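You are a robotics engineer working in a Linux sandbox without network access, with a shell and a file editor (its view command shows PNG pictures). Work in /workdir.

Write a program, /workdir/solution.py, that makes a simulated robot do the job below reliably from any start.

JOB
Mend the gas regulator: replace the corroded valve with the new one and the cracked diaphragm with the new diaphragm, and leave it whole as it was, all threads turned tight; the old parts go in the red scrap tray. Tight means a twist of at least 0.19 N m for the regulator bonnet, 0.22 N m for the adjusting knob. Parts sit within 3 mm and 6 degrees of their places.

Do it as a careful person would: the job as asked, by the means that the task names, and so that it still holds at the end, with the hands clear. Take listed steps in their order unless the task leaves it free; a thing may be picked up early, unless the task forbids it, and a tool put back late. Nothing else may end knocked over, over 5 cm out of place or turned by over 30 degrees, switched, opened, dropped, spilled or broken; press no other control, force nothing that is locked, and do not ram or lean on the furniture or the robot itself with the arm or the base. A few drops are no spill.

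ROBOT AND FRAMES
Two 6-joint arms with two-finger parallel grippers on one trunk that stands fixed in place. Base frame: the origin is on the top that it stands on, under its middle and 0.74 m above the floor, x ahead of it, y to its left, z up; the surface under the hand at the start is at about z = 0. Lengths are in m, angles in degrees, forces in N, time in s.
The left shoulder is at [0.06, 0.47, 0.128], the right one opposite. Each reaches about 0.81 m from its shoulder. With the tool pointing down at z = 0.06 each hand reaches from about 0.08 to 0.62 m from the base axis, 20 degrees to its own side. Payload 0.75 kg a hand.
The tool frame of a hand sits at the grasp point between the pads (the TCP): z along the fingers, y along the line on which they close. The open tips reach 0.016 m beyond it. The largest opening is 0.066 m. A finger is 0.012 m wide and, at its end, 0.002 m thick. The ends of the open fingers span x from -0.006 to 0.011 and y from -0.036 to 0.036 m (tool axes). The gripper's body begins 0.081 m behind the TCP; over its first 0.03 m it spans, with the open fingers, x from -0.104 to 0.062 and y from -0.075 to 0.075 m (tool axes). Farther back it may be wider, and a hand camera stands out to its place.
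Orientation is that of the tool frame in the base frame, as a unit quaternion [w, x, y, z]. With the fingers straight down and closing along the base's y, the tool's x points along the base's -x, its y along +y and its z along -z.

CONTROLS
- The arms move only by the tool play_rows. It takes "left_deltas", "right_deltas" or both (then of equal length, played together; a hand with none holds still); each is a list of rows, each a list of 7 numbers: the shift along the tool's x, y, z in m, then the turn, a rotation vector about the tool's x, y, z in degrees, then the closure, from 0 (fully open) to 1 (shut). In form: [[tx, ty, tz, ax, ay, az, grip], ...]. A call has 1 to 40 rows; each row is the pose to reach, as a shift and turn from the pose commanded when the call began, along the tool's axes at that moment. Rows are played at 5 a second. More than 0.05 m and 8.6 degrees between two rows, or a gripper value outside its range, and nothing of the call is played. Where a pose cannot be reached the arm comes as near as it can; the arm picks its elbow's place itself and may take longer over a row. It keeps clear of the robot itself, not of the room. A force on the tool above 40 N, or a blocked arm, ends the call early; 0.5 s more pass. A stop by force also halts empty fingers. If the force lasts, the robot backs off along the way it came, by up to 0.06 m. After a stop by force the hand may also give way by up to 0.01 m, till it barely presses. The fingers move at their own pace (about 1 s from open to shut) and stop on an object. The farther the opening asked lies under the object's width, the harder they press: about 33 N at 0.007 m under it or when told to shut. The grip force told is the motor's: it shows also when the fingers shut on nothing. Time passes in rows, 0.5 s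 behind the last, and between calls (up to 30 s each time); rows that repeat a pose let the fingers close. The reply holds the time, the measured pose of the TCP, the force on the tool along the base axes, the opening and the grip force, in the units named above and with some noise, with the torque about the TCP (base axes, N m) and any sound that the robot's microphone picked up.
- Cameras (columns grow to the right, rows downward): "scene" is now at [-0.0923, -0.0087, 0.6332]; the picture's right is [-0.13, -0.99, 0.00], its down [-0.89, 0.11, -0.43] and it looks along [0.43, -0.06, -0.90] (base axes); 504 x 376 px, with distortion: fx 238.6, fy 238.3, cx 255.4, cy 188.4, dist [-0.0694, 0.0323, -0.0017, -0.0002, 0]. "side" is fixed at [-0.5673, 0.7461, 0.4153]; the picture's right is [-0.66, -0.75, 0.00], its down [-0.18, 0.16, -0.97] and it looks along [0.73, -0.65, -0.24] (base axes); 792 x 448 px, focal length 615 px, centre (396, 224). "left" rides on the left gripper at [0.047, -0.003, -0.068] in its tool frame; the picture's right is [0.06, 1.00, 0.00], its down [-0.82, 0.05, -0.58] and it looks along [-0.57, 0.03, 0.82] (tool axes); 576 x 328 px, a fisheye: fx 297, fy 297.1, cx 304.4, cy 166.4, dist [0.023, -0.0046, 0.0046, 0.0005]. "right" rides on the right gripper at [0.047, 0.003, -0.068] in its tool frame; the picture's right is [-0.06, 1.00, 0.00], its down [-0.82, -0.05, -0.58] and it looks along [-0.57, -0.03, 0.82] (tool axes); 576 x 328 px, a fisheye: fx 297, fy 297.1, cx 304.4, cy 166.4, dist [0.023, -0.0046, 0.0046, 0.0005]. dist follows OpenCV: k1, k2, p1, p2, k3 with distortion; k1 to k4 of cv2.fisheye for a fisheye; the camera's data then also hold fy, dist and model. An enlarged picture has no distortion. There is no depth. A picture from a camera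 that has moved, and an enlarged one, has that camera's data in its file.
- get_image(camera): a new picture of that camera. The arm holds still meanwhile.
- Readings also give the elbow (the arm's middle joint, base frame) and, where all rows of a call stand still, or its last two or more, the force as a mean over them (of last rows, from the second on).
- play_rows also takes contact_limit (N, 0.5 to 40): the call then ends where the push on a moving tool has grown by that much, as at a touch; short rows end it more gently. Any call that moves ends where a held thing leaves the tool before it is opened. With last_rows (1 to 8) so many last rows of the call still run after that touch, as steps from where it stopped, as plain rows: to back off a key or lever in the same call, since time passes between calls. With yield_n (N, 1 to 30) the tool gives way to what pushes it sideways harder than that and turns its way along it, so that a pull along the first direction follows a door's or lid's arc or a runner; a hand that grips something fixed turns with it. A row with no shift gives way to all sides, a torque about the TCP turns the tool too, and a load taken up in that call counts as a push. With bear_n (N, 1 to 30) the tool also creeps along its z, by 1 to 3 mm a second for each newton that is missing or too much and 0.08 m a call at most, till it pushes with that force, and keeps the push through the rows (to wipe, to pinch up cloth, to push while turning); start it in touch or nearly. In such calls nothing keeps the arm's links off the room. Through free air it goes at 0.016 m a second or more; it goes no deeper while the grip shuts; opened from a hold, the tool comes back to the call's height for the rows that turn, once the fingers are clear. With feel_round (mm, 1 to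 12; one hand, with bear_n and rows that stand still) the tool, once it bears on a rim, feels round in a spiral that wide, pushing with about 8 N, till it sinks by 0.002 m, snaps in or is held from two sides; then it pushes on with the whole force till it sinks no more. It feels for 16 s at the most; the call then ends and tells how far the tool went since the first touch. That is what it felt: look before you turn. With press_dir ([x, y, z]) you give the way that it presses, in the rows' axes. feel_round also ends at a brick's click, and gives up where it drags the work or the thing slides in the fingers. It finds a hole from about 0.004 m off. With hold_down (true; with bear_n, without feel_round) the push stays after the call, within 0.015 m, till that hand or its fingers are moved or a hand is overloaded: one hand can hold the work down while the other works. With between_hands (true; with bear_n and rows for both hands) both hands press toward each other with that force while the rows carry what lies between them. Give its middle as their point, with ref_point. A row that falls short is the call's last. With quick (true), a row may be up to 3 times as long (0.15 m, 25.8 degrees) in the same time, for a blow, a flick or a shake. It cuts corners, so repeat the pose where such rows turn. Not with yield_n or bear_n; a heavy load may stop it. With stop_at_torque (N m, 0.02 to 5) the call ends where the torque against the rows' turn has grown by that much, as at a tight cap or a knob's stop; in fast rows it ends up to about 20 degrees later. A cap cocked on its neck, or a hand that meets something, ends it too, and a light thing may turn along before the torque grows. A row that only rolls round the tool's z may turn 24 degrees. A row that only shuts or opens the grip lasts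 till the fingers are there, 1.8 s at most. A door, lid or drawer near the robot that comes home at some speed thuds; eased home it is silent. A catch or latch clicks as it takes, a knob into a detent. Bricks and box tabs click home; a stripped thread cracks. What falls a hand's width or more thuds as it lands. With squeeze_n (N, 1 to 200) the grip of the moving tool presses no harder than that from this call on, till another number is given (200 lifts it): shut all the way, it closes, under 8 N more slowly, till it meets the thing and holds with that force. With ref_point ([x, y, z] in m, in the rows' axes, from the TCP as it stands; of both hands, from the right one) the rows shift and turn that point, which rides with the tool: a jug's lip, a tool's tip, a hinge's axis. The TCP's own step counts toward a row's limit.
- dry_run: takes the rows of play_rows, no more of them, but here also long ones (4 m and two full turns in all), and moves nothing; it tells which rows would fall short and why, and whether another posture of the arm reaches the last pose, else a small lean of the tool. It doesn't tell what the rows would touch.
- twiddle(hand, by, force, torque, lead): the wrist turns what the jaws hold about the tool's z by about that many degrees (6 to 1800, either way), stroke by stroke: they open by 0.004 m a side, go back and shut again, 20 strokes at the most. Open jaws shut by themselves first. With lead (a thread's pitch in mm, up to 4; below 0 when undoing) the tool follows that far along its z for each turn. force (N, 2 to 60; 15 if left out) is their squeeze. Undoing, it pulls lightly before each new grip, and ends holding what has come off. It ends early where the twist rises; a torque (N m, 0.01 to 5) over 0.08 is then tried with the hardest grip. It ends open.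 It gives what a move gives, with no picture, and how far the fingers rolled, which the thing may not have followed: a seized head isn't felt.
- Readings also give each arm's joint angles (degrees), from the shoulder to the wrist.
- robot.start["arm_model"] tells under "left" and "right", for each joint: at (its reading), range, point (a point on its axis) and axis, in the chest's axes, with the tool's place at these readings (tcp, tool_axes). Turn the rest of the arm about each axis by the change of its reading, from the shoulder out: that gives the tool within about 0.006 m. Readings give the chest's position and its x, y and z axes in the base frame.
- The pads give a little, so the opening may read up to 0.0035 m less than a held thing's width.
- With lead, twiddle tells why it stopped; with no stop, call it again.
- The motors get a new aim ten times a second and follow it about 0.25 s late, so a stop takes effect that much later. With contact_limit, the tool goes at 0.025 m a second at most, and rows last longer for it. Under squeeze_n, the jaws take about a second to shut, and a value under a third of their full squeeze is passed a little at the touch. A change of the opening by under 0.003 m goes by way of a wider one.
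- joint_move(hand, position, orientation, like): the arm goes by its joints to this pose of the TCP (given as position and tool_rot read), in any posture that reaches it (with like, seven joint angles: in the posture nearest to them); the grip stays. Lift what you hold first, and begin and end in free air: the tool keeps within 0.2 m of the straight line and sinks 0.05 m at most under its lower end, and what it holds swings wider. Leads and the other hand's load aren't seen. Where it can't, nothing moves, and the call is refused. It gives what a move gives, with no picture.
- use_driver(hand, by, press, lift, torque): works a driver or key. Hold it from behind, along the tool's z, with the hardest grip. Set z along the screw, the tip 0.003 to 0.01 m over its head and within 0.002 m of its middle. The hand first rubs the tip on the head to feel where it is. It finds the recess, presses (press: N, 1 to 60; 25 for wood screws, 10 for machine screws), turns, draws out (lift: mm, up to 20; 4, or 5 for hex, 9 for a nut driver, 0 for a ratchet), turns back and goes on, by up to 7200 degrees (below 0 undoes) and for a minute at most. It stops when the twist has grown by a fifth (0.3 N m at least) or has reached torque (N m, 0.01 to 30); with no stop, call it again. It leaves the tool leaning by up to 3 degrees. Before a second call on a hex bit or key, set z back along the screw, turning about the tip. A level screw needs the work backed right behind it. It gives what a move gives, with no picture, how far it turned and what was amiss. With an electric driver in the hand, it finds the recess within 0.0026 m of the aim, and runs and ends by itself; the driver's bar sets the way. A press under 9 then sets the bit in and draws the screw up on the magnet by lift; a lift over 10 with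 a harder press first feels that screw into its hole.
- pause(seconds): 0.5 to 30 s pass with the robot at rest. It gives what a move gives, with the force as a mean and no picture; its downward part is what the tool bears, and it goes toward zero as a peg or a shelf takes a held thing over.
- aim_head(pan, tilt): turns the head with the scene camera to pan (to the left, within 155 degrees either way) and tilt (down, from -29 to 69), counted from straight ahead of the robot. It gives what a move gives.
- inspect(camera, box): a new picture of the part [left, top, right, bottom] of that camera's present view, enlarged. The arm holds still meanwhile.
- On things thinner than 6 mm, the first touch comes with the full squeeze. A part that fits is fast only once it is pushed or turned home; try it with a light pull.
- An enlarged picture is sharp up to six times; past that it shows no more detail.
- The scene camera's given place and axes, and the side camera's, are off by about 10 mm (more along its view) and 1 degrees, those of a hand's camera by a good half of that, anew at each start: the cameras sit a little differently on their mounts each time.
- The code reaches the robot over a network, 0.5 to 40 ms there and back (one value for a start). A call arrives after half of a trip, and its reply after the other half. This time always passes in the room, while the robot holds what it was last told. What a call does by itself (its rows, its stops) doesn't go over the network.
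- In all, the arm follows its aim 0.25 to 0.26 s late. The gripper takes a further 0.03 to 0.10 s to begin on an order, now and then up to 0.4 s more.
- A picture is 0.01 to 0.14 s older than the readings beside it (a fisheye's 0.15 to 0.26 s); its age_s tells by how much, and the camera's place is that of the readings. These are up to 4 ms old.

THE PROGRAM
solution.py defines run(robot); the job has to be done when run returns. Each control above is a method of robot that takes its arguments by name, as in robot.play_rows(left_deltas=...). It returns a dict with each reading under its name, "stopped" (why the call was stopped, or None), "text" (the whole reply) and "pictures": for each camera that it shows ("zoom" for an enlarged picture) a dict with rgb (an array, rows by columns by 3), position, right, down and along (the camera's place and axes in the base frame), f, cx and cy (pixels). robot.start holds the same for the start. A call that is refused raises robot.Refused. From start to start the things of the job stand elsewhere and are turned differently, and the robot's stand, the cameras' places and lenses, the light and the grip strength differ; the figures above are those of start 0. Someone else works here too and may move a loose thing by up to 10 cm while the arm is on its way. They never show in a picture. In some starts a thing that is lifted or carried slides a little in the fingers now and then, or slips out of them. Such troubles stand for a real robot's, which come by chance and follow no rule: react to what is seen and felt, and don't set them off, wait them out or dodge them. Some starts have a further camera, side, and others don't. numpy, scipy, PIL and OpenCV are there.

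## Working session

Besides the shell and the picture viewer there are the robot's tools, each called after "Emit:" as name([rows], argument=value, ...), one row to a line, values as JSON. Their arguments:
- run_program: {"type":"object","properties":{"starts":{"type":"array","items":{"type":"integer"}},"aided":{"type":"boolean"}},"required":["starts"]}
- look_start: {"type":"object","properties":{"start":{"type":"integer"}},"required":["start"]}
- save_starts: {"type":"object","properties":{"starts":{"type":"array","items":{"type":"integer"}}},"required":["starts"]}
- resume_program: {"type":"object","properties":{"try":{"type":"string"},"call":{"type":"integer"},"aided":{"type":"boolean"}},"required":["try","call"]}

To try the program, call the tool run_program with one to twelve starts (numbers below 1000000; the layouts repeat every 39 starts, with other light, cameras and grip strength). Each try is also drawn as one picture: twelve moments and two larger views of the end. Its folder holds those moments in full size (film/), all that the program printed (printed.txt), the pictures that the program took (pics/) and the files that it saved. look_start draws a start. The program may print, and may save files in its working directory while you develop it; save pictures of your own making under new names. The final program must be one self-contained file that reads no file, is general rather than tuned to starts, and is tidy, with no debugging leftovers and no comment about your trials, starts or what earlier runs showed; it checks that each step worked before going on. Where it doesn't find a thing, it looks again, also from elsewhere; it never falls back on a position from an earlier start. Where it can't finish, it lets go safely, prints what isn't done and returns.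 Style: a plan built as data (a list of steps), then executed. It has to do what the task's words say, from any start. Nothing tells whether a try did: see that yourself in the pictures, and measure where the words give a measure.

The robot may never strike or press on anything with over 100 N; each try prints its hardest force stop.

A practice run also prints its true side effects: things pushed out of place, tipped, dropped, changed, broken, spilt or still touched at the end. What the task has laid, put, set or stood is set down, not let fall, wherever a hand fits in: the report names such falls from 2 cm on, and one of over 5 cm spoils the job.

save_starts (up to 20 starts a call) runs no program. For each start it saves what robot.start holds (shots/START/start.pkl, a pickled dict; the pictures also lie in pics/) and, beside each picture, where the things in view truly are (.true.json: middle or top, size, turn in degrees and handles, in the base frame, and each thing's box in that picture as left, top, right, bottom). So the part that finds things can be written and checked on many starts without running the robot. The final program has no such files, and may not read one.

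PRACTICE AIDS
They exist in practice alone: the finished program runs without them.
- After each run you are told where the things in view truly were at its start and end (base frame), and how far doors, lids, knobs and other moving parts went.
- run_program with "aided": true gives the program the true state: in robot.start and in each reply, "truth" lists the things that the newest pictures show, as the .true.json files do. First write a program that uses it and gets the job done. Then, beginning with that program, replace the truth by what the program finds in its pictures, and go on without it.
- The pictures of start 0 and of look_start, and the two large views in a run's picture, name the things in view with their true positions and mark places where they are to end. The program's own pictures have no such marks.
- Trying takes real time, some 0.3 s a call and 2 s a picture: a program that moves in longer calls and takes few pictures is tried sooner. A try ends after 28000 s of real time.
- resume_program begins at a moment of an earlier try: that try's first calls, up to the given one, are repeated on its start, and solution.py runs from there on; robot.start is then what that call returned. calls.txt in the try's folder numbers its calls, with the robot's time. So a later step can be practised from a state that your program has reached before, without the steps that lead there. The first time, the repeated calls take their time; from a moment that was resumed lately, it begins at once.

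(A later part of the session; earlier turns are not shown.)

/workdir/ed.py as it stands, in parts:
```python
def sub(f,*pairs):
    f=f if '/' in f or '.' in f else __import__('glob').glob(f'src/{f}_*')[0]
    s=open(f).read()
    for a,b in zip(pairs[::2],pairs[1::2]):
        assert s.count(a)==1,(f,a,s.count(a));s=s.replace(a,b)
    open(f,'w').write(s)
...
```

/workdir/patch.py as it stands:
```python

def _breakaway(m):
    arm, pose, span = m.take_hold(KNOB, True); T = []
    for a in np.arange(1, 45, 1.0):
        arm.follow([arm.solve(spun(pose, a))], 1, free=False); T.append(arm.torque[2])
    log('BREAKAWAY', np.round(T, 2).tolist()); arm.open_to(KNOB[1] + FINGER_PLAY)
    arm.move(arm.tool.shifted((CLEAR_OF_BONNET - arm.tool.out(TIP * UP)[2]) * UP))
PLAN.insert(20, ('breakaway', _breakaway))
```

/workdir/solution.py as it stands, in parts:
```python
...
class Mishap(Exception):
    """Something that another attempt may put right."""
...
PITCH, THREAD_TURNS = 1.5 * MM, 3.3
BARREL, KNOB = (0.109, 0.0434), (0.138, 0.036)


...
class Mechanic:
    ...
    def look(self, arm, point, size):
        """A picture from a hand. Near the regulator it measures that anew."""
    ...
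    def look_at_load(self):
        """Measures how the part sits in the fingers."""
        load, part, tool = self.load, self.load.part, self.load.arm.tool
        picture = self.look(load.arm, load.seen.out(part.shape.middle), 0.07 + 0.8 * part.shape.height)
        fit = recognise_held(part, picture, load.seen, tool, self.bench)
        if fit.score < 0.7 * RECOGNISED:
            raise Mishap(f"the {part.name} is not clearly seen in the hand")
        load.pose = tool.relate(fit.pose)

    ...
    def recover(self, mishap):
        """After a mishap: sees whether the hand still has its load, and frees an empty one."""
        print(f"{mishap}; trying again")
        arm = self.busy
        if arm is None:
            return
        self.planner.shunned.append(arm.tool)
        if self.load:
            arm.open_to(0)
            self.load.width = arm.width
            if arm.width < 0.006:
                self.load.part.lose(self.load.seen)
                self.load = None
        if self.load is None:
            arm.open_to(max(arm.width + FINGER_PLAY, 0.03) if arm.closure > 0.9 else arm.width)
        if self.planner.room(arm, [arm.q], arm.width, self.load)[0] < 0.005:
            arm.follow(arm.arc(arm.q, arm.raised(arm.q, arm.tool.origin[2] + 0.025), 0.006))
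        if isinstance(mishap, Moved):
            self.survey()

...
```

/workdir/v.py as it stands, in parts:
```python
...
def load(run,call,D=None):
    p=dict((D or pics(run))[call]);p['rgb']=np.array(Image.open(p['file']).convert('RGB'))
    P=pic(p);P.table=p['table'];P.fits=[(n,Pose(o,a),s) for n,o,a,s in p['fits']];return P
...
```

```bash
cd /workdir && cat src/f_things.py src/g_bench.py src/h_eyes.py
```

```text
# ---------------------------------------------------------------- the things of the job (mm)

VALVE = Lathe([(0, 0), (6, 0), (7, 1), (7, 8.9), (7.3, 9.4), (7, 10), (7, 21), (6, 22), (3.95, 22), (0, 22)], (4,), 0.6)
DIAPHRAGM = Lathe([(0, 14), (8, 14), (8, 0), (23, 0), (23, 2.8), (11.2, 2.8), (11.2, 17.6), (9.85, 19), (0, 19)])
RING = Lathe([(17.4, 0), (22, 0), (23, 1), (23, 11), (22, 12), (17.4, 12)])
SPRING = Lathe([(14, 0), (16.1, 2.1), (16.1, 36), (14, 38), (12.1, 36), (12.1, 2.1)], (0, 3))
BUTTON = Lathe([(0, 0), (10, 0), (11, 1), (11, 6), (16, 6), (16, 13.45), (14.5, 15), (0, 15)])
BONNET = Lathe([(0, 58), (18, 58), (18, 25), (26.5, 22), (26.5, 0), (30, 0), (30, 25.1), (22.2, 31.2), (22, 63.2), (16.6, 69.3),
                (9, 69.3), (9, 74.7), (17.4, 77.5), (17.4, 88.5), (15.6, 90.5), (0, 90.5)], (1, 2, 3), 1.5)
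HOUSING = Lathe([(0, 14), (20, 14), (20, 32.4), (34, 32.4), (34, 56), (32, 58), (26.2, 58), (26.2, 70), (25.2, 72), (24.1, 72),
                 (23.6, 66), (8, 66), (8, 58), (0, 58)], (1, 2, 12), 1.5)
GAUGE = Lathe([(0, 35), (25, 35), (25, 55.3), (21.6, 55), (0, 55)], (1,), 3)
BODY = Group([HOUSING, (GAUGE, Pose([0.0427, 0.0545, 0])), (GAUGE, Pose([-0.0427, 0.0545, 0])),
              Box((-95, -65, 0), (95, 75, 14), 5), Box((-93, -14, 32), (-30, 14, 60)), Box((30, -10, 36), (61, 10, 56)),
              Box((-35, 24, 38), (35, 42, 52))])
BOARD = Box((-100, -130, 0), (100, 130, 9), 5)
TRAY = Group([Box((-75, -60, 0), (75, 60, 0.5), 4), Box((-71.5, -56.5, 0), (71.5, 56.5, 4), 8),
              *(Box((x, -60, 0), (x + 3, 60, 27), 4) for x in (-75, 72)),
              *(Box((-75, y, 0), (75, y + 3, 27), 4) for y in (-60, 57))])
LEAFLET_SLOPE = Pose([0, 0, 0], turn([63, 0, 0]))
LEAFLET = Group([(Box((-210, 0, -80), (210, 297, 0), 8), LEAFLET_SLOPE)])
ROBOT_STAND = Group([Box((-50, -50, 0), (50, 50, 55)), Box((-40, -40, 0), (40, 40, 110)),
                     (Box((-20, -20, 0), (20, 20, 600)), Pose([0, 0, 0.1], turn([0, -14, 0]))),
                     *(Box((-150, y - 110, 0), (170, y + 110, 40)) for y in (470, -470)),
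                     *(Box((-10, y - 70, 0), (130, y + 70, 160)) for y in (470, -470))])


@dataclass(eq=False)
class Fixture:
    """A large thing, first spotted as a rectangle of one colour: its half sides, and its pose on the thing."""
    name: str
    shape: object
    colour: str
    half_sides: tuple
    face: Pose
    pose: Pose = None


@dataclass(eq=False)
class Part:
    """A part of the regulator. Its pose is that of its foot; it has none while it is held or lost."""
    name: str
    shape: Lathe
    seat: float             # height of its foot in the regulator
    grip: tuple             # height on it and width at which it is pinched while it stands
    fallen_grip: tuple      # the same while it does not
    rests: tuple            # the tilts at which it can lie, but for standing
    paint: list             # colours, the main one first, each with circles (radius, height) that show it
    thread: float = 0.0     # how much higher it sits before it is screwed down
    sharpness: float = 1.0  # how well its edges show
    pose: Pose = None
    last_seen: np.ndarray = None

    def lose(self, pose):
        self.pose, self.last_seen = None, pose.out(self.shape.middle)

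    @property
    def centre(self):
        return self.pose.out(self.shape.middle)

    def floor(self, pose):
        """The height of its lowest point at a pose."""
        return pose.out(self.shape.rims)[:, 2].min()

    @property
    def pinch(self):
        """Where the fingertips meet it, how wide it is there, and how much deeper they go."""
        height, width = np.array(self.grip if self.pose.tilt < 30 else self.fallen_grip) * MM
        return self.pose.out(height * UP), width, width / 10 * math.sin(math.radians(self.pose.tilt)) ** 2


def fixtures():
    return [Fixture("regulator", BODY, "plate", (95, 70), Pose([0, 0.005, 0.014])),
            Fixture("tray", TRAY, "tray", (75, 60), Pose([0, 0, 0.018])),
            Fixture("board", BOARD, "board", (100, 130), Pose([0, 0, 0.009])),
            Fixture("leaflet", LEAFLET, "paper", (210, 148), LEAFLET_SLOPE.carry(Pose([0, 0.148, 0])))]


def parts():
    valve, stem = (VALVE, 58, (13, 14), (12, 14), (90, 180)), [(7, 4), (7, 13), (7, 18), (5, 22), (5, 0)]
    diaphragm, disc = (DIAPHRAGM, 66, (9, 22.4), (1.4, 46), (129, 180)), [(16, 2.8), (20, 2.8), (14, 0), (19, 0)]
    return [Part("corroded valve", *valve, [("green", stem)]),
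            Part("new valve", *valve, [("brass", stem), ("black", [(2, 22)]), ("brass", [(2, 0)])]),
            Part("cracked diaphragm", *diaphragm, [("grey", disc)]),
            Part("new diaphragm", *diaphragm, [("orange", disc)]),
            Part("ring", RING, 69, (5.5, 46), (6, 46), (90,), [("white", [(19.7, 12), (19.7, 0), (23, 6)])]),
            Part("spring", SPRING, 69, (25, 32), (19, 32), (90,), [("blue", [(14, 0), (16.1, 10), (16.1, 19), (16.1, 28), (14, 38)])]),
            Part("button", BUTTON, 101, (8.5, 32), (9.5, 32), (52, 90, 180), [("steel", [(5, 15), (11, 15), (4, 0), (8, 0), (16, 10)])]),
            Part("bonnet", BONNET, 59, (50, 43.4), (45, 43.4), (98, 180), [("red", [(30, 12), (26, 28.2), (22.1, 45), (28, 0)])],
                 thread=4.5, sharpness=0.7)]


# ---------------------------------------------------------------- what is known of the bench

class Bench:
    def __init__(self):
        self.regulator, self.tray, self.board, self.leaflet = self.fixtures = fixtures()
        self.parts = {part.name: part for part in parts()}

    def solids(self, without=None, near=None):
        """Shapes and poses of the things whose places are known."""
        things = [thing for thing in (*self.fixtures, *self.parts.values()) if thing.pose and thing is not without]
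        return [(thing.shape, thing.pose) for thing in things if near is None or norm((thing.pose.origin - near)[:2]) < 0.17]

    def gap(self, points, without=None):
        """Distance to the nearest thing but the table."""
        solids = self.solids(without) + [(ROBOT_STAND, Pose([0, 0, 0]))]
        return np.min([shape.distance(pose.into(points)) for shape, pose in solids], 0)

    def distance(self, points, without=None):
        return np.minimum(self.gap(points, without), points[..., 2])

    def first_hit(self, picture, pixel, without):
        """Where the sight through a pixel meets the table or a known thing."""
        ray, eye = picture.rays(pixel), picture.camera.origin
        path = eye + ray * ((np.arange(min(0.16, eye[2] - 0.03), -0.002, -0.001) - eye[2]) / min(ray[2], -0.05))[:, None]
        return path[np.argmax(self.distance(path, without) <= 0.5 * MM)]

    def top_under(self, part, place, share=1.0):
        """Height of the highest thing at a place, within a share of a part's width."""
        column = place + circles([(r, z) for r in np.linspace(0, share * part.shape.radius + 2 * MM, 8)
                                  for z in np.arange(0, 0.15, 0.001) - place[2]], 6)
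        return column[self.distance(column, part) <= 0.5 * MM, 2].max()

    def seat(self, part):
        return self.regulator.pose.carry(Pose(part.seat * MM * UP))

    def seated(self, part, pose, slack=1.0):
        miss = self.seat(part).into(pose.origin)
        rise = miss[2] - np.clip(miss[2], 0, part.thread * MM)
        return norm(miss[:2]) < 2 * MM * slack and -4 * MM < rise < 1.8 * MM * slack and pose.tilt < 4 * slack

    def in_cup(self, point):
        return norm(self.regulator.pose.into(point)[:2]) < 0.024

    def neighbours(self, part):
        """The parts that lie loose close to a part."""
        return [other for other in self.parts.values() if other.pose and other is not part
                and not self.lies(other, "seat") and norm(other.centre - part.centre) < 0.09]

    def move(self, fixture, pose):
        """Takes a newly measured pose of a fixture, and with it of the parts on it."""
        for part in self.parts.values():
            if fixture.pose and part.pose and np.all(np.abs(fixture.pose.into(part.centre)[:2]) < np.array(fixture.half_sides) * MM):
                part.pose = pose.carry(fixture.pose.relate(part.pose))
        fixture.pose = pose

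    def lies(self, part, goal):
        """Whether a part is in its seat, in the tray, or aside on the table."""
        if goal == "seat":
            return self.seated(part, part.pose)
        if goal == "tray":
            return bool(np.all(np.abs(self.tray.pose.into(part.pose.out(part.shape.rims))) < [0.074, 0.059, 0.04]))
        return part.floor(part.pose) < 0.018

    def places(self, part, goal):
        """Where a part's foot may be set, each place with a cost."""
        if goal == "seat":
            return [(0.0, self.seat(part).origin + part.thread * MM * UP)]
        if goal == "tray":
            x, y = np.array([0.064, 0.045]) - max(part.shape.radius, 0.02)
            spots = self.tray.pose.out(lattice(np.linspace(-x, x, 9), np.linspace(-y, y, 3), [4 * MM]))
            gaps, least = np.full(len(spots), 1.0), 3 * MM
        else:
            spots = lattice(np.arange(0.08, 0.44, 0.015), np.arange(-0.35, 0.36, 0.015), [0.0])
            gaps, least = self.gap(spots + 4 * MM * UP, part) - part.shape.radius, 0.015
        for other in self.parts.values():
            if other.pose and other is not part:
                apart = np.linalg.norm((spots - other.centre)[:, :2], axis=1) - other.shape.radius - part.shape.radius
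                gaps = np.minimum(gaps, apart - other.shape.height / 4)
        costs = 3 * np.maximum(1 - gaps / 0.035, 0) + 6 * np.linalg.norm(spots - self.regulator.pose.origin, axis=1)
        return [(cost, spot) for cost, spot, gap in zip(costs, spots, gaps) if gap > least]


# ---------------------------------------------------------------- finding things in pictures

FISHEYE_F, FISHEYE_CENTRE, FISHEYE_SIZE = 297, np.array([304.4, 166.4]), (576, 328)
WIDE_BOX = (90, 0, 520, 328)
GLIMPSED, RECOGNISED, CLEAR = 0.18, 0.36, 0.5       # scores of fits
TILES = lattice([0.13, 0.38], [-0.27, 0.0, 0.27], [0.0])


class Eyes:
    """The cameras. None stands for the scene camera, an arm for the camera on its hand."""

    def __init__(self, robot):
        self.robot, self.lens = robot, robot.start["pictures"]["scene"]
        self.scene = Pose(self.lens["position"], np.c_[self.lens["right"], self.lens["down"], self.lens["along"]])
        self.tables = {}

    def take(self, arm, box):
        reply = self.robot.inspect(camera=arm.hand if arm else "scene", box=[int(side) for side in box])
        screens = [(Fingers(arm.width), arm.tool)] if arm else []
        return Picture(reply["pictures"]["zoom"], arm.camera if arm else self.scene, screens, self.tables.get(arm, 0.0))

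    def glance(self, arm, point, size):
        """An enlarged picture that spans about a size round a point."""
        sight = (arm.camera if arm else self.scene).into(point)
        if arm:
            middle = FISHEYE_CENTRE + FISHEYE_F * math.atan2(norm(sight[:2]), sight[2]) * unit(sight[:2])
            half, whole = np.full(2, FISHEYE_F * math.atan(size / 2 / norm(sight))), FISHEYE_SIZE
        else:
            middle = sight[:2] / sight[2] * self.lens["f"] + [self.lens["cx"], self.lens["cy"]]
            half, whole = np.array([0.5, 0.39]) * size * self.lens["f"] / sight[2], self.lens["rgb"].shape[1::-1]
        middle = np.clip(middle, 0, whole)
        return self.take(arm, np.r_[np.maximum(middle - half, 0), np.minimum(middle + half, whole)])

    def tiles(self):
        return [self.glance(None, point, 0.38) for point in TILES]

    def learn_table(self, arm, pictures):
        table = lattice(np.arange(0.05, 0.45, 0.01), np.arange(-0.4, 0.4, 0.01), [0.0])
        tints = np.vstack([picture.sample(picture.tints, table, np.nan) for picture in pictures])
        wood = tints[(tints[:, 0] > 0.08) & (tints[:, 0] < 0.5) & (tints[:, 2] > 4)]
        self.tables[arm] = np.median(wood, 0)


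def spot_fixture(fixture, picture):
    """The best few poses at which a fixture's rectangle has much of its colour just inside and little just outside."""
    likeness = cv2.GaussianBlur(picture.likeness(fixture.colour), (0, 0), 1.5)
    along = np.linspace(-0.9, 0.9, 7)
    border = np.vstack([lattice([-1, 1], along, [0]), lattice(along, [-1, 1], [0])])
    inner, outer = (fixture.face.out(border * (np.r_[fixture.half_sides, 0] + grown) * MM) for grown in (-10, 10))
    places = lattice(np.arange(0.05, 0.62, 0.01), np.arange(-0.48, 0.45, 0.01), [0.0])
    yaws, scores = np.arange(-180, 0, 6), []
    for yaw in yaws:
        inside, outside = (picture.sample(likeness, places[:, None] + rim @ turn([0, 0, yaw]).T, np.nan) for rim in (inner, outer))
        scores.append(np.nansum(inside - outside, 1) / (4 + np.isfinite(inside - outside).sum(1)))
    scores = np.array(scores)
    for _ in range(5):
        k, n = np.unravel_index(scores.argmax(), scores.shape)
        yield Pose(places[n], turn([0, 0, yaws[k]]))
        scores[np.ix_(np.abs(wrap(yaws - yaws[k], 180)) < 25, np.linalg.norm(places - places[n], axis=1) < 0.06)] = -1


def fit_fixture(fixture, picture, near, radius, yaws=(0,), others=()):
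    foot, facing = at(near.origin, 0), heading(near.axes[:, 0])
    guesses = [Guess(Pose(foot, turn([0, 0, facing + yaw])), foot + 0.03 * UP, (9, 9, 0.7, 0.1, 0.1, 3)) for yaw in yaws]
    fits = search(fixture.shape, guesses, picture, radius, others)
    return fits[0] if fits else Fit(near)


def spot_part(part, picture, bench):
    """Places where a patch of a part's colour and size stands out, each with how clearly it does."""
    likeness = picture.likeness(part.paint[0][0])
    scale = picture.scale(picture.on_plane(picture.size / 2, 0.01 * UP))
    blur = 0.7 * part.shape.radius * scale
    patches = cv2.GaussianBlur(likeness, (0, 0), blur) - cv2.GaussianBlur(likeness, (0, 0), 2.5 * blur)
    peaks = np.argwhere((patches == ndimage.maximum_filter(patches, int(4 * blur))) & (patches > 0.04))
    found = []
    for v, u in sorted(peaks, key=lambda peak: -patches[tuple(peak)])[:12]:
        hit = bench.first_hit(picture, np.array([u, v]), part)
        drawn = LEAFLET.distance(bench.leaflet.pose.into(hit)) < 1 * MM
        if TABLE[0][0] - 0.05 < hit[0] < bench.leaflet.pose.origin[0] + 0.1 and abs(hit[1]) < TABLE[1][1] and not drawn:
            spot = picture.on_plane(np.array([u, v]), hit + min(part.shape.radius, part.shape.height / 2) * UP)
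            found.append((patches[v, u] * (1 if hit[2] < 0.012 else 0.3), spot, hit[2]))
    return found


def painted(part, pose, picture, others):
    """The share of a part's visible surface that has its colour, for the colour that fits worst.

    Faces that look down lie in shadow, and polished steel mirrors the table unless it looks up."""
    shares = []
    for colour, rims in part.paint:
        points = circles(np.array(rims) * MM, 12)
        facing, upward = (part.shape.distance(points + 1.5 * MM * way) / (1.5 * MM)
                          for way in (unit(pose.into(picture.camera.origin) - points), pose.axes[2]))
        points = pose.out(points[(facing > 0.27) & (upward > (0.8 if colour == "steel" else -0.35))])
        points = points[picture.shows(points, (part.shape, pose), others)]
        if len(points) >= 5:
            shares.append(np.mean(picture.sample(picture.likeness(colour), points) > 0.08))
    return min(shares, default=0.5)


def recognise(part, picture, poses, radius, others, trust, tool=None):
    """The best fit of a part, lying or in a tool's fingers, near any of some poses. Trust weighs what the edges show."""
    doubt, frame = ((4, 1.5, 4, 4, 12, 4), tool.axes) if tool else ((5, 5, 2, 8, 8, 8), None)

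    def weighed(fits):
        return max((Fit(fit.pose, fit.score * trust(fit.pose) / part.sharpness) for fit in fits), default=Fit(None))

    def best(poses, radius, level):
        guesses = [Guess(pose, pose.out(part.shape.middle), doubt, frame) for pose in poses]
        return weighed(search(part.shape, guesses, picture, radius, others, level, keep=min(4 + len(poses) // 2, 14)))

    unmoved = Guess(poses[0], poses[0].out(part.shape.middle), (0.5, 0.5, 0.5, 1, 1, 1))
    from_above = not tool and unit(picture.camera.origin - unmoved.about)[2] > 0.5
    found = max(best(poses, radius, from_above), weighed([refine(part.shape, unmoved, picture, others, (3, 3, 2.5, 2.5))]))
    for _ in range(2):
        if not GLIMPSED < found.score < CLEAR:
            break
        centre = found.pose.out(part.shape.middle)
        sight = unit(centre - picture.camera.origin)
        nearby = [found.pose.turned(turn(picture.camera.axes @ tilt), centre).shifted(depth * MM * sight)
                  for tilt in ([0, 0, 0], [7, 0, 0], [-7, 0, 0], [0, 7, 0], [0, -7, 0]) for depth in (-5, 0, 5)]
        found, before = max(found, best(nearby, 0.004, False)), found
        if found.score < before.score + 0.02:
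            break
    return found


def recognise_lying(part, picture, poses, radius, bench):
    """A fit counts less where the part's colours are missing, or where it would float or sink into something."""
    others = bench.solids(part, poses[0].origin)

    def trust(pose):
        gap = abs(bench.distance(pose.out(part.shape.rims), part).min())
        return min(2 * painted(part, pose, picture, others), 1) / (1 + (max(gap - 2 * MM, 0) / (1.5 * MM)) ** 2)

    return recognise(part, picture, poses, radius, others, trust)


def recognise_held(part, picture, expected, tool, bench):
    """A fit counts a little less where the part would have slid in the fingers."""
    ends = np.outer([0, part.shape.height], UP)

    def trust(pose):
        return 1 - 0.2 * np.clip(np.abs(pose.out(ends) - expected.out(ends)).max() / (2 * MM) - 0.5, 0, 1)

    fit = Fit(None)
    for swings, slides in (([0], [0]), (range(-45, 46, 9), [-4, 0, 4, 8]), ([-12, 0, 12], range(12, 37, 4))):
        poses = [expected.turned(turn(degrees * tool.axes[:, 1]), tool.out(PAD)).shifted(slide * MM * tool.axis)
                 for degrees in sorted(swings, key=abs) for slide in sorted(slides, key=abs)]
        fit = max(fit, recognise(part, picture, poses, 0.008, bench.solids(part, tool.origin), trust, tool))
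        if fit.score > RECOGNISED:
            break
    return fit


def resting_poses(part, centre, floor):
    """The ways in which a part may lie, or lean on something, round a point."""
    turns = [(0, 0)] + [(yaw, 14) for yaw in range(0, 360, 45)] + [(yaw, 33) for yaw in range(0, 360, 30) if floor > 0.02]
    for tilt in part.rests:
        turns += [(0, 180)] if tilt == 180 else [(yaw, tilt) for yaw in range(0, 360, 15)]
    poses = []
    for yaw, tilt in turns:
        axes = turn([0, 0, yaw]) @ turn([0, tilt, 0])
        poses.append(Pose(at(centre - axes @ part.shape.middle, floor - (part.shape.rims @ axes[2]).min()), axes))
    return poses
```

```bash
cd /workdir && cat ed.py && python3 - <<'E'
from ed import *
sub('f','(5.5, 46), (6, 46)','(6.5, 46), (6, 46)')
sub('j','''        load, part, tool = self.load, self.load.part, self.load.arm.tool
        picture = self.look(''','''        load, part, tool = self.load, self.load.part, self.load.arm.tool
        if load.arm.width < EMPTY:
            raise Mishap(f"the {part.name} has slipped out of the fingers")
        picture = self.look(''')
sub('j','''            if arm.width < 0.006:
''','''            if arm.width < EMPTY:
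''')
sub('j','''BARREL, KNOB = (0.109, 0.0434), (0.138, 0.036)
''','''BARREL, KNOB = (0.109, 0.0434), (0.138, 0.036)      # heights and widths of the grips for turning
EMPTY = 0.006                                       # shut fingers that are closer than this hold nothing
''')
E
rm -f patch.py; python3 mk.py final; wc solution.py; python3 -m pyflakes solution.py 2>&1 | head; cat src/c_shapes.py src/d_sight.py
```

```text
def sub(f,*pairs):
    f=f if '/' in f or '.' in f else __import__('glob').glob(f'src/{f}_*')[0]
    s=open(f).read()
    for a,b in zip(pairs[::2],pairs[1::2]):
        assert s.count(a)==1,(f,a,s.count(a));s=s.replace(a,b)
    open(f,'w').write(s)
def between(f,a,b,new):
    f=f if '/' in f or '.' in f else __import__('glob').glob(f'src/{f}_*')[0]
    s=open(f).read();assert s.count(a)==1,(a,s.count(a));i=s.index(a);j=s.index(b,i) if b else len(s)
    open(f,'w').write(s[:i]+new+s[j:])
 1804 10967 90666 solution.py
python3.13: No module named pyflakes

# ---------------------------------------------------------------- shapes

NO_EDGES = np.zeros((0, 3)), np.zeros((0, 3))


def straight_edges(ends, spacing):
    """Points along straight lines, and the lines' directions there."""
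    points, tangents = [NO_EDGES[0]], [NO_EDGES[1]]
    for a, b in ends:
        count = int(norm(b - a) / spacing + 0.5)
        points.append(a + (np.arange(count)[:, None] + 0.5) / max(count, 1) * (b - a))
        tangents.append(np.tile(unit(b - a), (count, 1)))
    return np.vstack(points), np.vstack(tangents)


class Lathe:
    """A body of revolution. Its outline runs from the foot outward and up: (radius, height) in mm."""

    CELL = 0.1 * MM

    def __init__(self, outline, dull=(), spacing=1.2):
        self.outline = np.array(outline) * MM
        self.dull, self.spacing = dull, spacing * MM
        self.radius, self.height = self.outline.max(0)
        self.foot = self.outline[self.outline[:, 1] == self.outline[:, 1].min(), 0].max()
        sides = np.roll(self.outline, -1, 0) - self.outline
        self.normals = unit(sides[:, ::-1] * [1, -1])
        both_halves = np.zeros((int(self.height / self.CELL) + 22, 2 * int(self.radius / self.CELL) + 23), np.uint8)
        middle = both_halves.shape[1] // 2
        for mirror in (1, -1):
            corners = self.outline * [mirror, 1] / self.CELL + [middle, 10]
            cv2.fillPoly(both_halves, [np.round(corners).astype(np.int32)], 1)
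        depth = (cv2.distanceTransform(1 - both_halves, cv2.DIST_L2, 5) - cv2.distanceTransform(both_halves, cv2.DIST_L2, 5))
        self.field = depth[:, middle:] * self.CELL
        self.rims, self.middle = circles(self.outline, 12), self.height / 2 * UP

    def distance(self, points):
        cell = np.stack([points[..., 2] / self.CELL + 10, np.hypot(points[..., 0], points[..., 1]) / self.CELL], -1)
        near = np.clip(np.round(cell), 0, np.array(self.field.shape) - 1).astype(int)
        beyond = np.linalg.norm(cell - near, axis=-1) * self.CELL
        return self.field[near[..., 0], near[..., 1]] + np.where(beyond > self.CELL, beyond, 0)

    def edges(self, eye):
        """Rims and silhouette lines that face the eye."""
        found, lines = [], []
        for k, (r, z) in enumerate(self.outline):
            if k in self.dull:
                continue
            count = int(2 * math.pi * r / self.spacing)
            a = np.arange(count) * 2 * math.pi / max(count, 1)
            outward = np.c_[np.cos(a), np.sin(a), np.zeros(count)]
            facing = np.max([nr * (outward @ eye - r) + nz * (eye[2] - z) for nr, nz in self.normals[[k - 1, k]]], 0) > 0
            found.append((r * outward[facing] + z * UP, np.cross(UP, outward[facing])))
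        for (r, z), (r2, z2), (nr, nz) in zip(self.outline, np.roll(self.outline, -1, 0), self.normals):
            cosine = (r - nz * (eye[2] - z) / nr) / max(norm(eye[:2]), 1e-9) if nr > 0.1 else 1
            if abs(cosine) < 1:
                for outward in (toward(heading(eye) + s * math.degrees(math.acos(cosine))) for s in (1, -1)):
                    lines.append((r * outward + z * UP, r2 * outward + z2 * UP))
        found.append(straight_edges(lines, self.spacing))
        return tuple(np.vstack(column) for column in zip(*found))


class Box:
    """A block between two corners in mm; with a spacing, the rim of its top counts as edges."""

    def __init__(self, low, high, spacing=None):
        self.low, self.high, self.spacing = np.array(low) * MM, np.array(high) * MM, spacing

    def distance(self, points):
        beyond = np.maximum(self.low - points, points - self.high)
        return np.linalg.norm(np.maximum(beyond, 0), axis=-1) + np.minimum(beyond.max(-1), 0)

    def edges(self, eye):
        if self.spacing is None:
            return NO_EDGES
        (x0, y0, _), (x1, y1, z) = self.low, self.high
        corners = np.array([[x0, y0, z], [x1, y0, z], [x1, y1, z], [x0, y1, z]])
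        return straight_edges(zip(corners, np.roll(corners, 1, 0)), self.spacing * MM)


class Group:
    """Shapes at fixed poses to each other."""

    def __init__(self, members):
        self.members = [member if isinstance(member, tuple) else (member, Pose([0, 0, 0])) for member in members]

    def distance(self, points):
        return np.min([shape.distance(pose.into(points)) for shape, pose in self.members], 0)

    def edges(self, eye):
        found = [(pose, *shape.edges(pose.into(eye))) for shape, pose in self.members]
        return (np.vstack([pose.out(points) for pose, points, _ in found]),
                np.vstack([tangents @ pose.axes.T for pose, _, tangents in found]))


class Fingers:
    """The two tapering fingers at an opening, in the tool's frame."""

    FRONT, BACK, INSIDE, OUTSIDE = (8.65 * MM, 0.2), (-1.35 * MM, -0.39), (0.0, 0.115), (1.45 * MM, 0.447)

    def __init__(self, width):
        self.width = width

    def corner(self, face, flank, up, side):
        return np.array([face[0] + face[1] * up, side * (self.width / 2 + flank[0] + flank[1] * up), TIP - up])

    def distance(self, points):
        x, y, up = points[..., 0], np.abs(points[..., 1]) - self.width / 2, TIP - points[..., 2]
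        front, back, inside, outside = (a + b * up for a, b in (self.FRONT, self.BACK, self.INSIDE, self.OUTSIDE))
        front = np.where(up > 0.055, 0.03, front)
        return np.max([x - front, back - x, inside - y, y - np.minimum(outside, 0.029), -up, up - 0.075], 0)

    def edges(self, eye):
        lines = []
        for side in (1, -1):
            lines += [[self.corner(face, flank, up, side) for up in (0.0, 0.03)]
                      for face, flank in ((self.FRONT, self.OUTSIDE), (self.BACK, self.INSIDE))]
            lines.append([self.corner(face, self.INSIDE, 0.0, side) for face in (self.FRONT, self.BACK)])
        return straight_edges(lines, 0.5 * MM)

# ---------------------------------------------------------------- pictures

# Tints are log(red / green), log(blue / green) and log(green), each less the table's: their mean and their spread.
COLOURS = {
    "plate": ((-0.37, 0.04, -0.15), (0.09, 0.06, 0.5)),
    "tray": ((0.68, 0.04, -0.8), (0.25, 0.1, 0.8)),
    "board": ((-0.03, -0.18, 0.3), (0.07, 0.06, 0.4)),
    "paper": ((-0.17, 0.07, 0.35), (0.08, 0.09, 0.45)),
    "brass": ((0.05, -0.62, -0.2), (0.16, 0.21, 0.8)),
    "orange": ((0.62, -0.15, -0.35), (0.2, 0.11, 0.7)),
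    "red": ((0.8, 0.02, -0.8), (0.3, 0.12, 0.8)),
    "green": ((-0.5, -0.03, -0.1), (0.13, 0.12, 0.8)),
    "blue": ((-0.45, 0.65, -0.6), (0.22, 0.22, 0.8)),
    "white": ((-0.23, 0.09, 0.65), (0.07, 0.07, 0.35)),
    "steel": ((-0.22, 0.14, 0.35), (0.08, 0.07, 0.55)),
    "grey": ((-0.19, 0.06, -0.25), (0.07, 0.07, 0.4)),
    "black": ((-0.18, 0.13, -1.35), (0.14, 0.15, 0.6)),
}


class Picture:
    """An enlarged picture, which has no distortion, with the pose of its camera and the table's tint in that camera."""

    def __init__(self, zoom, camera, screens=(), table=0.0):
        self.zoom, self.rgb = zoom, zoom["rgb"]
        self.f, self.centre = zoom["f"], np.array([zoom["cx"], zoom["cy"]]) - 0.5
        self.size = np.array(self.rgb.shape[1::-1])
        self.camera, self.screens, self.table = camera, list(screens), table

    def project(self, points):
        local = self.camera.into(points)
        return local[..., :2] / np.maximum(local[..., 2:], 1e-4) * self.f + self.centre

    def rays(self, pixels):
        flat = (np.asarray(pixels) - self.centre) / self.f
        return unit(np.concatenate([flat, np.ones_like(flat[..., :1])], -1)) @ self.camera.axes.T

    def on_plane(self, pixels, point, normal=UP):
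        rays = self.rays(pixels)
        return self.camera.origin + rays * ((point - self.camera.origin) @ normal / (rays @ normal))[..., None]

    def scale(self, point):
        """Pixels a metre at a point."""
        return self.f / max(self.camera.into(point)[2], 0.01)

    def sample(self, layer, points, outside=0.0):
        """What a map of the picture holds where points appear."""
        pixels = np.round(np.clip(self.project(points), -1, self.size)).astype(int) + 1
        border = [(1, 1), (1, 1)] + [(0, 0)] * (layer.ndim - 2)
        return np.pad(layer, border, constant_values=outside)[pixels[..., 1], pixels[..., 0]]

    @cached_property
    def tints(self):
        red, green, blue = np.moveaxis(np.log(cv2.GaussianBlur(self.rgb.astype(np.float32), (0, 0), 0.8) + 3), -1, 0)
        return np.dstack([red - green, blue - green, green])

    def likeness(self, colour):
        mean, spread = COLOURS[colour]
        return np.exp(-0.5 * np.sum(((self.tints - self.table - mean) / spread) ** 2, -1)).astype(np.float32)

    def slopes_at(self, blur):
        smooth = cv2.GaussianBlur(np.sqrt(self.rgb * np.float32(128)), (0, 0), blur)
        return [cv2.Sobel(smooth, cv2.CV_32F, *order, scale=1 / 8) for order in ((1, 0), (0, 1))]

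    @cached_property
    def slopes(self):
        return self.slopes_at(1.0)

    @cached_property
    def edge_maps(self):
        """For twelve directions, at half size, how clearly an edge of that direction runs near each pixel."""
        gx, gy = (slope[::2, ::2] for slope in self.slopes_at(1.4))
        across = [np.linalg.norm(gx * math.cos(a) + gy * math.sin(a), axis=2) for a in np.arange(12) * math.pi / 12]
        clear = [np.maximum(across[k] - 2 * across[k - 6] - 0.4, 0) for k in range(12)]
        return [cv2.GaussianBlur(c / (c + 2), (0, 0), 1.0) for c in clear]

    def shows(self, points, own=None, others=()):
        """Which points lie in the picture with nothing between them and the camera."""
        pixels = self.project(points)
        seen = np.all((pixels > 3) & (pixels < self.size - 4), 1)
        near = np.r_[0.4 * 1.25 ** np.arange(9), np.arange(3, 40, 1.5), np.arange(40, 100, 3)] * MM
        path = points[seen, None] + unit(self.camera.origin - points[seen])[:, None] * near[:, None]
        screens = [(*screen, 1 * MM) for screen in self.screens] + [(*other, -0.3 * MM) for other in others]
        clear = np.ones(len(path), bool)
        for shape, pose, margin in screens + ([(*own, -0.2 * MM)] if own else []):
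            clear[clear] = shape.distance(pose.into(path[clear])).min(1) > margin
        seen[seen] = clear
        return seen

    def outline(self, shape, pose, others=()):
        """The visible edges of a shape: points and tangents in the shape's frame."""
        points, tangents = shape.edges(pose.into(self.camera.origin))
        seen = self.shows(pose.out(points), (shape, pose), others)
        seen &= np.abs(np.sum(unit(points - pose.into(self.camera.origin)) * tangents, 1)) < 0.97
        return points[seen], tangents[seen]

    def trace(self, points, tangents):
        """Pixels of edge points, and the edges' normals in the picture."""
        pixels = self.project(points)
        along = unit(self.project(points + 1e-4 * tangents) - pixels)
        return pixels, along[:, ::-1] * [1, -1]

    def nearest_edges(self, pixels, normals, reach):
        """For each pixel, the offset along its normal to the best edge within reach, and how clear that edge is."""
        steps = np.arange(-math.ceil(reach) - 1, math.ceil(reach) + 2)
        spots = (pixels[:, None] + normals[:, None] * steps[:, None]).astype(np.float32)
        gx, gy = (cv2.remap(slope, spots[..., 0], spots[..., 1], cv2.INTER_LINEAR) for slope in self.slopes)
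        nx, ny = normals[:, None, :1], normals[:, None, 1:]
        across, along = np.linalg.norm(gx * nx + gy * ny, axis=2), np.linalg.norm(gx * ny - gy * nx, axis=2)
        before, here, after = across[:, :-2], across[:, 1:-1], across[:, 2:]
        clear = np.maximum(here - 2 * along[:, 1:-1] - 0.4, 0) * ((here >= before) & (here > after))
        clear = clear / (clear + 1.5)
        offsets = steps[1:-1] + np.clip((after - before) / np.maximum(4 * here - 2 * before - 2 * after, 1e-6), -0.5, 0.5)
        best = np.arange(len(pixels)), np.argmax(clear * np.exp(-2 * (offsets / reach) ** 2), 1)
        return offsets[best], clear[best]


# ---------------------------------------------------------------- fitting shapes to pictures

@dataclass
class Guess:
    """A pose and how unsure it is: standard deviations of shifts (mm) and turns (degrees) about a point."""
    pose: Pose
    about: np.ndarray
    doubt: tuple
    frame: np.ndarray = None


@dataclass
class Fit:
    pose: Pose
    score: float = 0.0

    def __lt__(self, other):
        return self.score < other.score


def refine(shape, guess, picture, others=(), reaches=(9, 7, 5, 4, 3, 3, 2.5, 2.5)):
    """Moves a shape until its edges lie on those in a picture."""
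    pose, pivot = guess.pose, guess.pose.into(guess.about)
    frame = np.eye(3) if guess.frame is None else guess.frame
    prior = np.kron(np.eye(2), frame.T) / (np.array(guess.doubt) * np.repeat([MM, math.pi / 180], 3))[:, None]
    for count, reach in enumerate(reaches):
        if count % 4 == 0:
            outline, tangents = picture.outline(shape, pose, others)
            if len(outline) < 5:
                return Fit(pose)
        about, points = pose.out(pivot), pose.out(outline)
        pixels, normals = picture.trace(points, tangents @ pose.axes.T)
        offsets, clear = picture.nearest_edges(pixels, normals, reach)
        slant = np.sum(normals * (pixels - picture.centre), 1) / picture.f
        pull = np.c_[normals, -slant] @ picture.camera.axes.T * picture.f / picture.camera.into(points)[:, 2:]
        weight = np.sqrt(clear) / (1 + (2.5 * offsets / reach) ** 2) / (0.6 * reach)
        strayed = np.r_[guess.about - about, np.radians(turn_of(guess.pose.axes @ pose.axes.T))]
        rows = np.vstack([prior, np.c_[pull, np.cross(points - about, pull)] * weight[:, None]])
        step = np.linalg.lstsq(rows, np.r_[prior @ strayed, offsets * weight], rcond=None)[0]
        pose = pose.turned(turn(np.degrees(step[3:])), about).shifted(step[:3])
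    return Fit(pose, np.sum(clear * np.exp(-(offsets / 1.5) ** 2)) / (len(points) + 15))


def sweep(shape, guess, picture, radius, normal, others=()):
    """The best few poses, and their scores, that lie within a radius of a guess in a plane."""
    points, tangents = picture.outline(shape, guess.pose, others)
    if len(points) < 15:
        return []
    pixels, normals = picture.trace(guess.pose.out(points), tangents @ guess.pose.axes.T)
    reach = int(min(radius * picture.scale(guess.about) / 2, 110)) + 1
    maps = np.pad(picture.edge_maps, ((0, 0), (reach, reach + 1), (reach, reach + 1)))
    directions = np.round(np.arctan2(normals[:, 1], normals[:, 0]) * 12 / math.pi).astype(int) % 12
    total = np.zeros((2 * reach + 1, 2 * reach + 1), np.float32)
    for k, (u, v) in zip(directions, np.round(pixels / 2).astype(int)):
        total += maps[k, v:v + 2 * reach + 1, u:u + 2 * reach + 1]
    peaks = np.argwhere(total == ndimage.maximum_filter(total, 5))
    found = []
    for v, u in sorted(peaks, key=lambda peak: -total[tuple(peak)])[:3]:
        spot = picture.on_plane(picture.project(guess.about) + 2.0 * (np.array([u, v]) - reach), guess.about, normal)
        found.append((total[v, u] / (len(points) + 15), guess, spot - guess.about))
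    return found


def search(shape, guesses, picture, radius, others=(), level=True, keep=5):
    """Fits, the best first, near any of the guesses: along the table, or else across the line of sight."""
    found = []
    for guess in guesses:
        found += sweep(shape, guess, picture, radius, UP if level else unit(guess.about - picture.camera.origin), others)
    fits = []
    for _, guess, shift in sorted(found, key=lambda item: -item[0])[:keep]:
        fits.append(refine(shape, replace(guess, pose=guess.pose.shifted(shift), about=guess.about + shift), picture, others))
    return sorted(fits, reverse=True)
```

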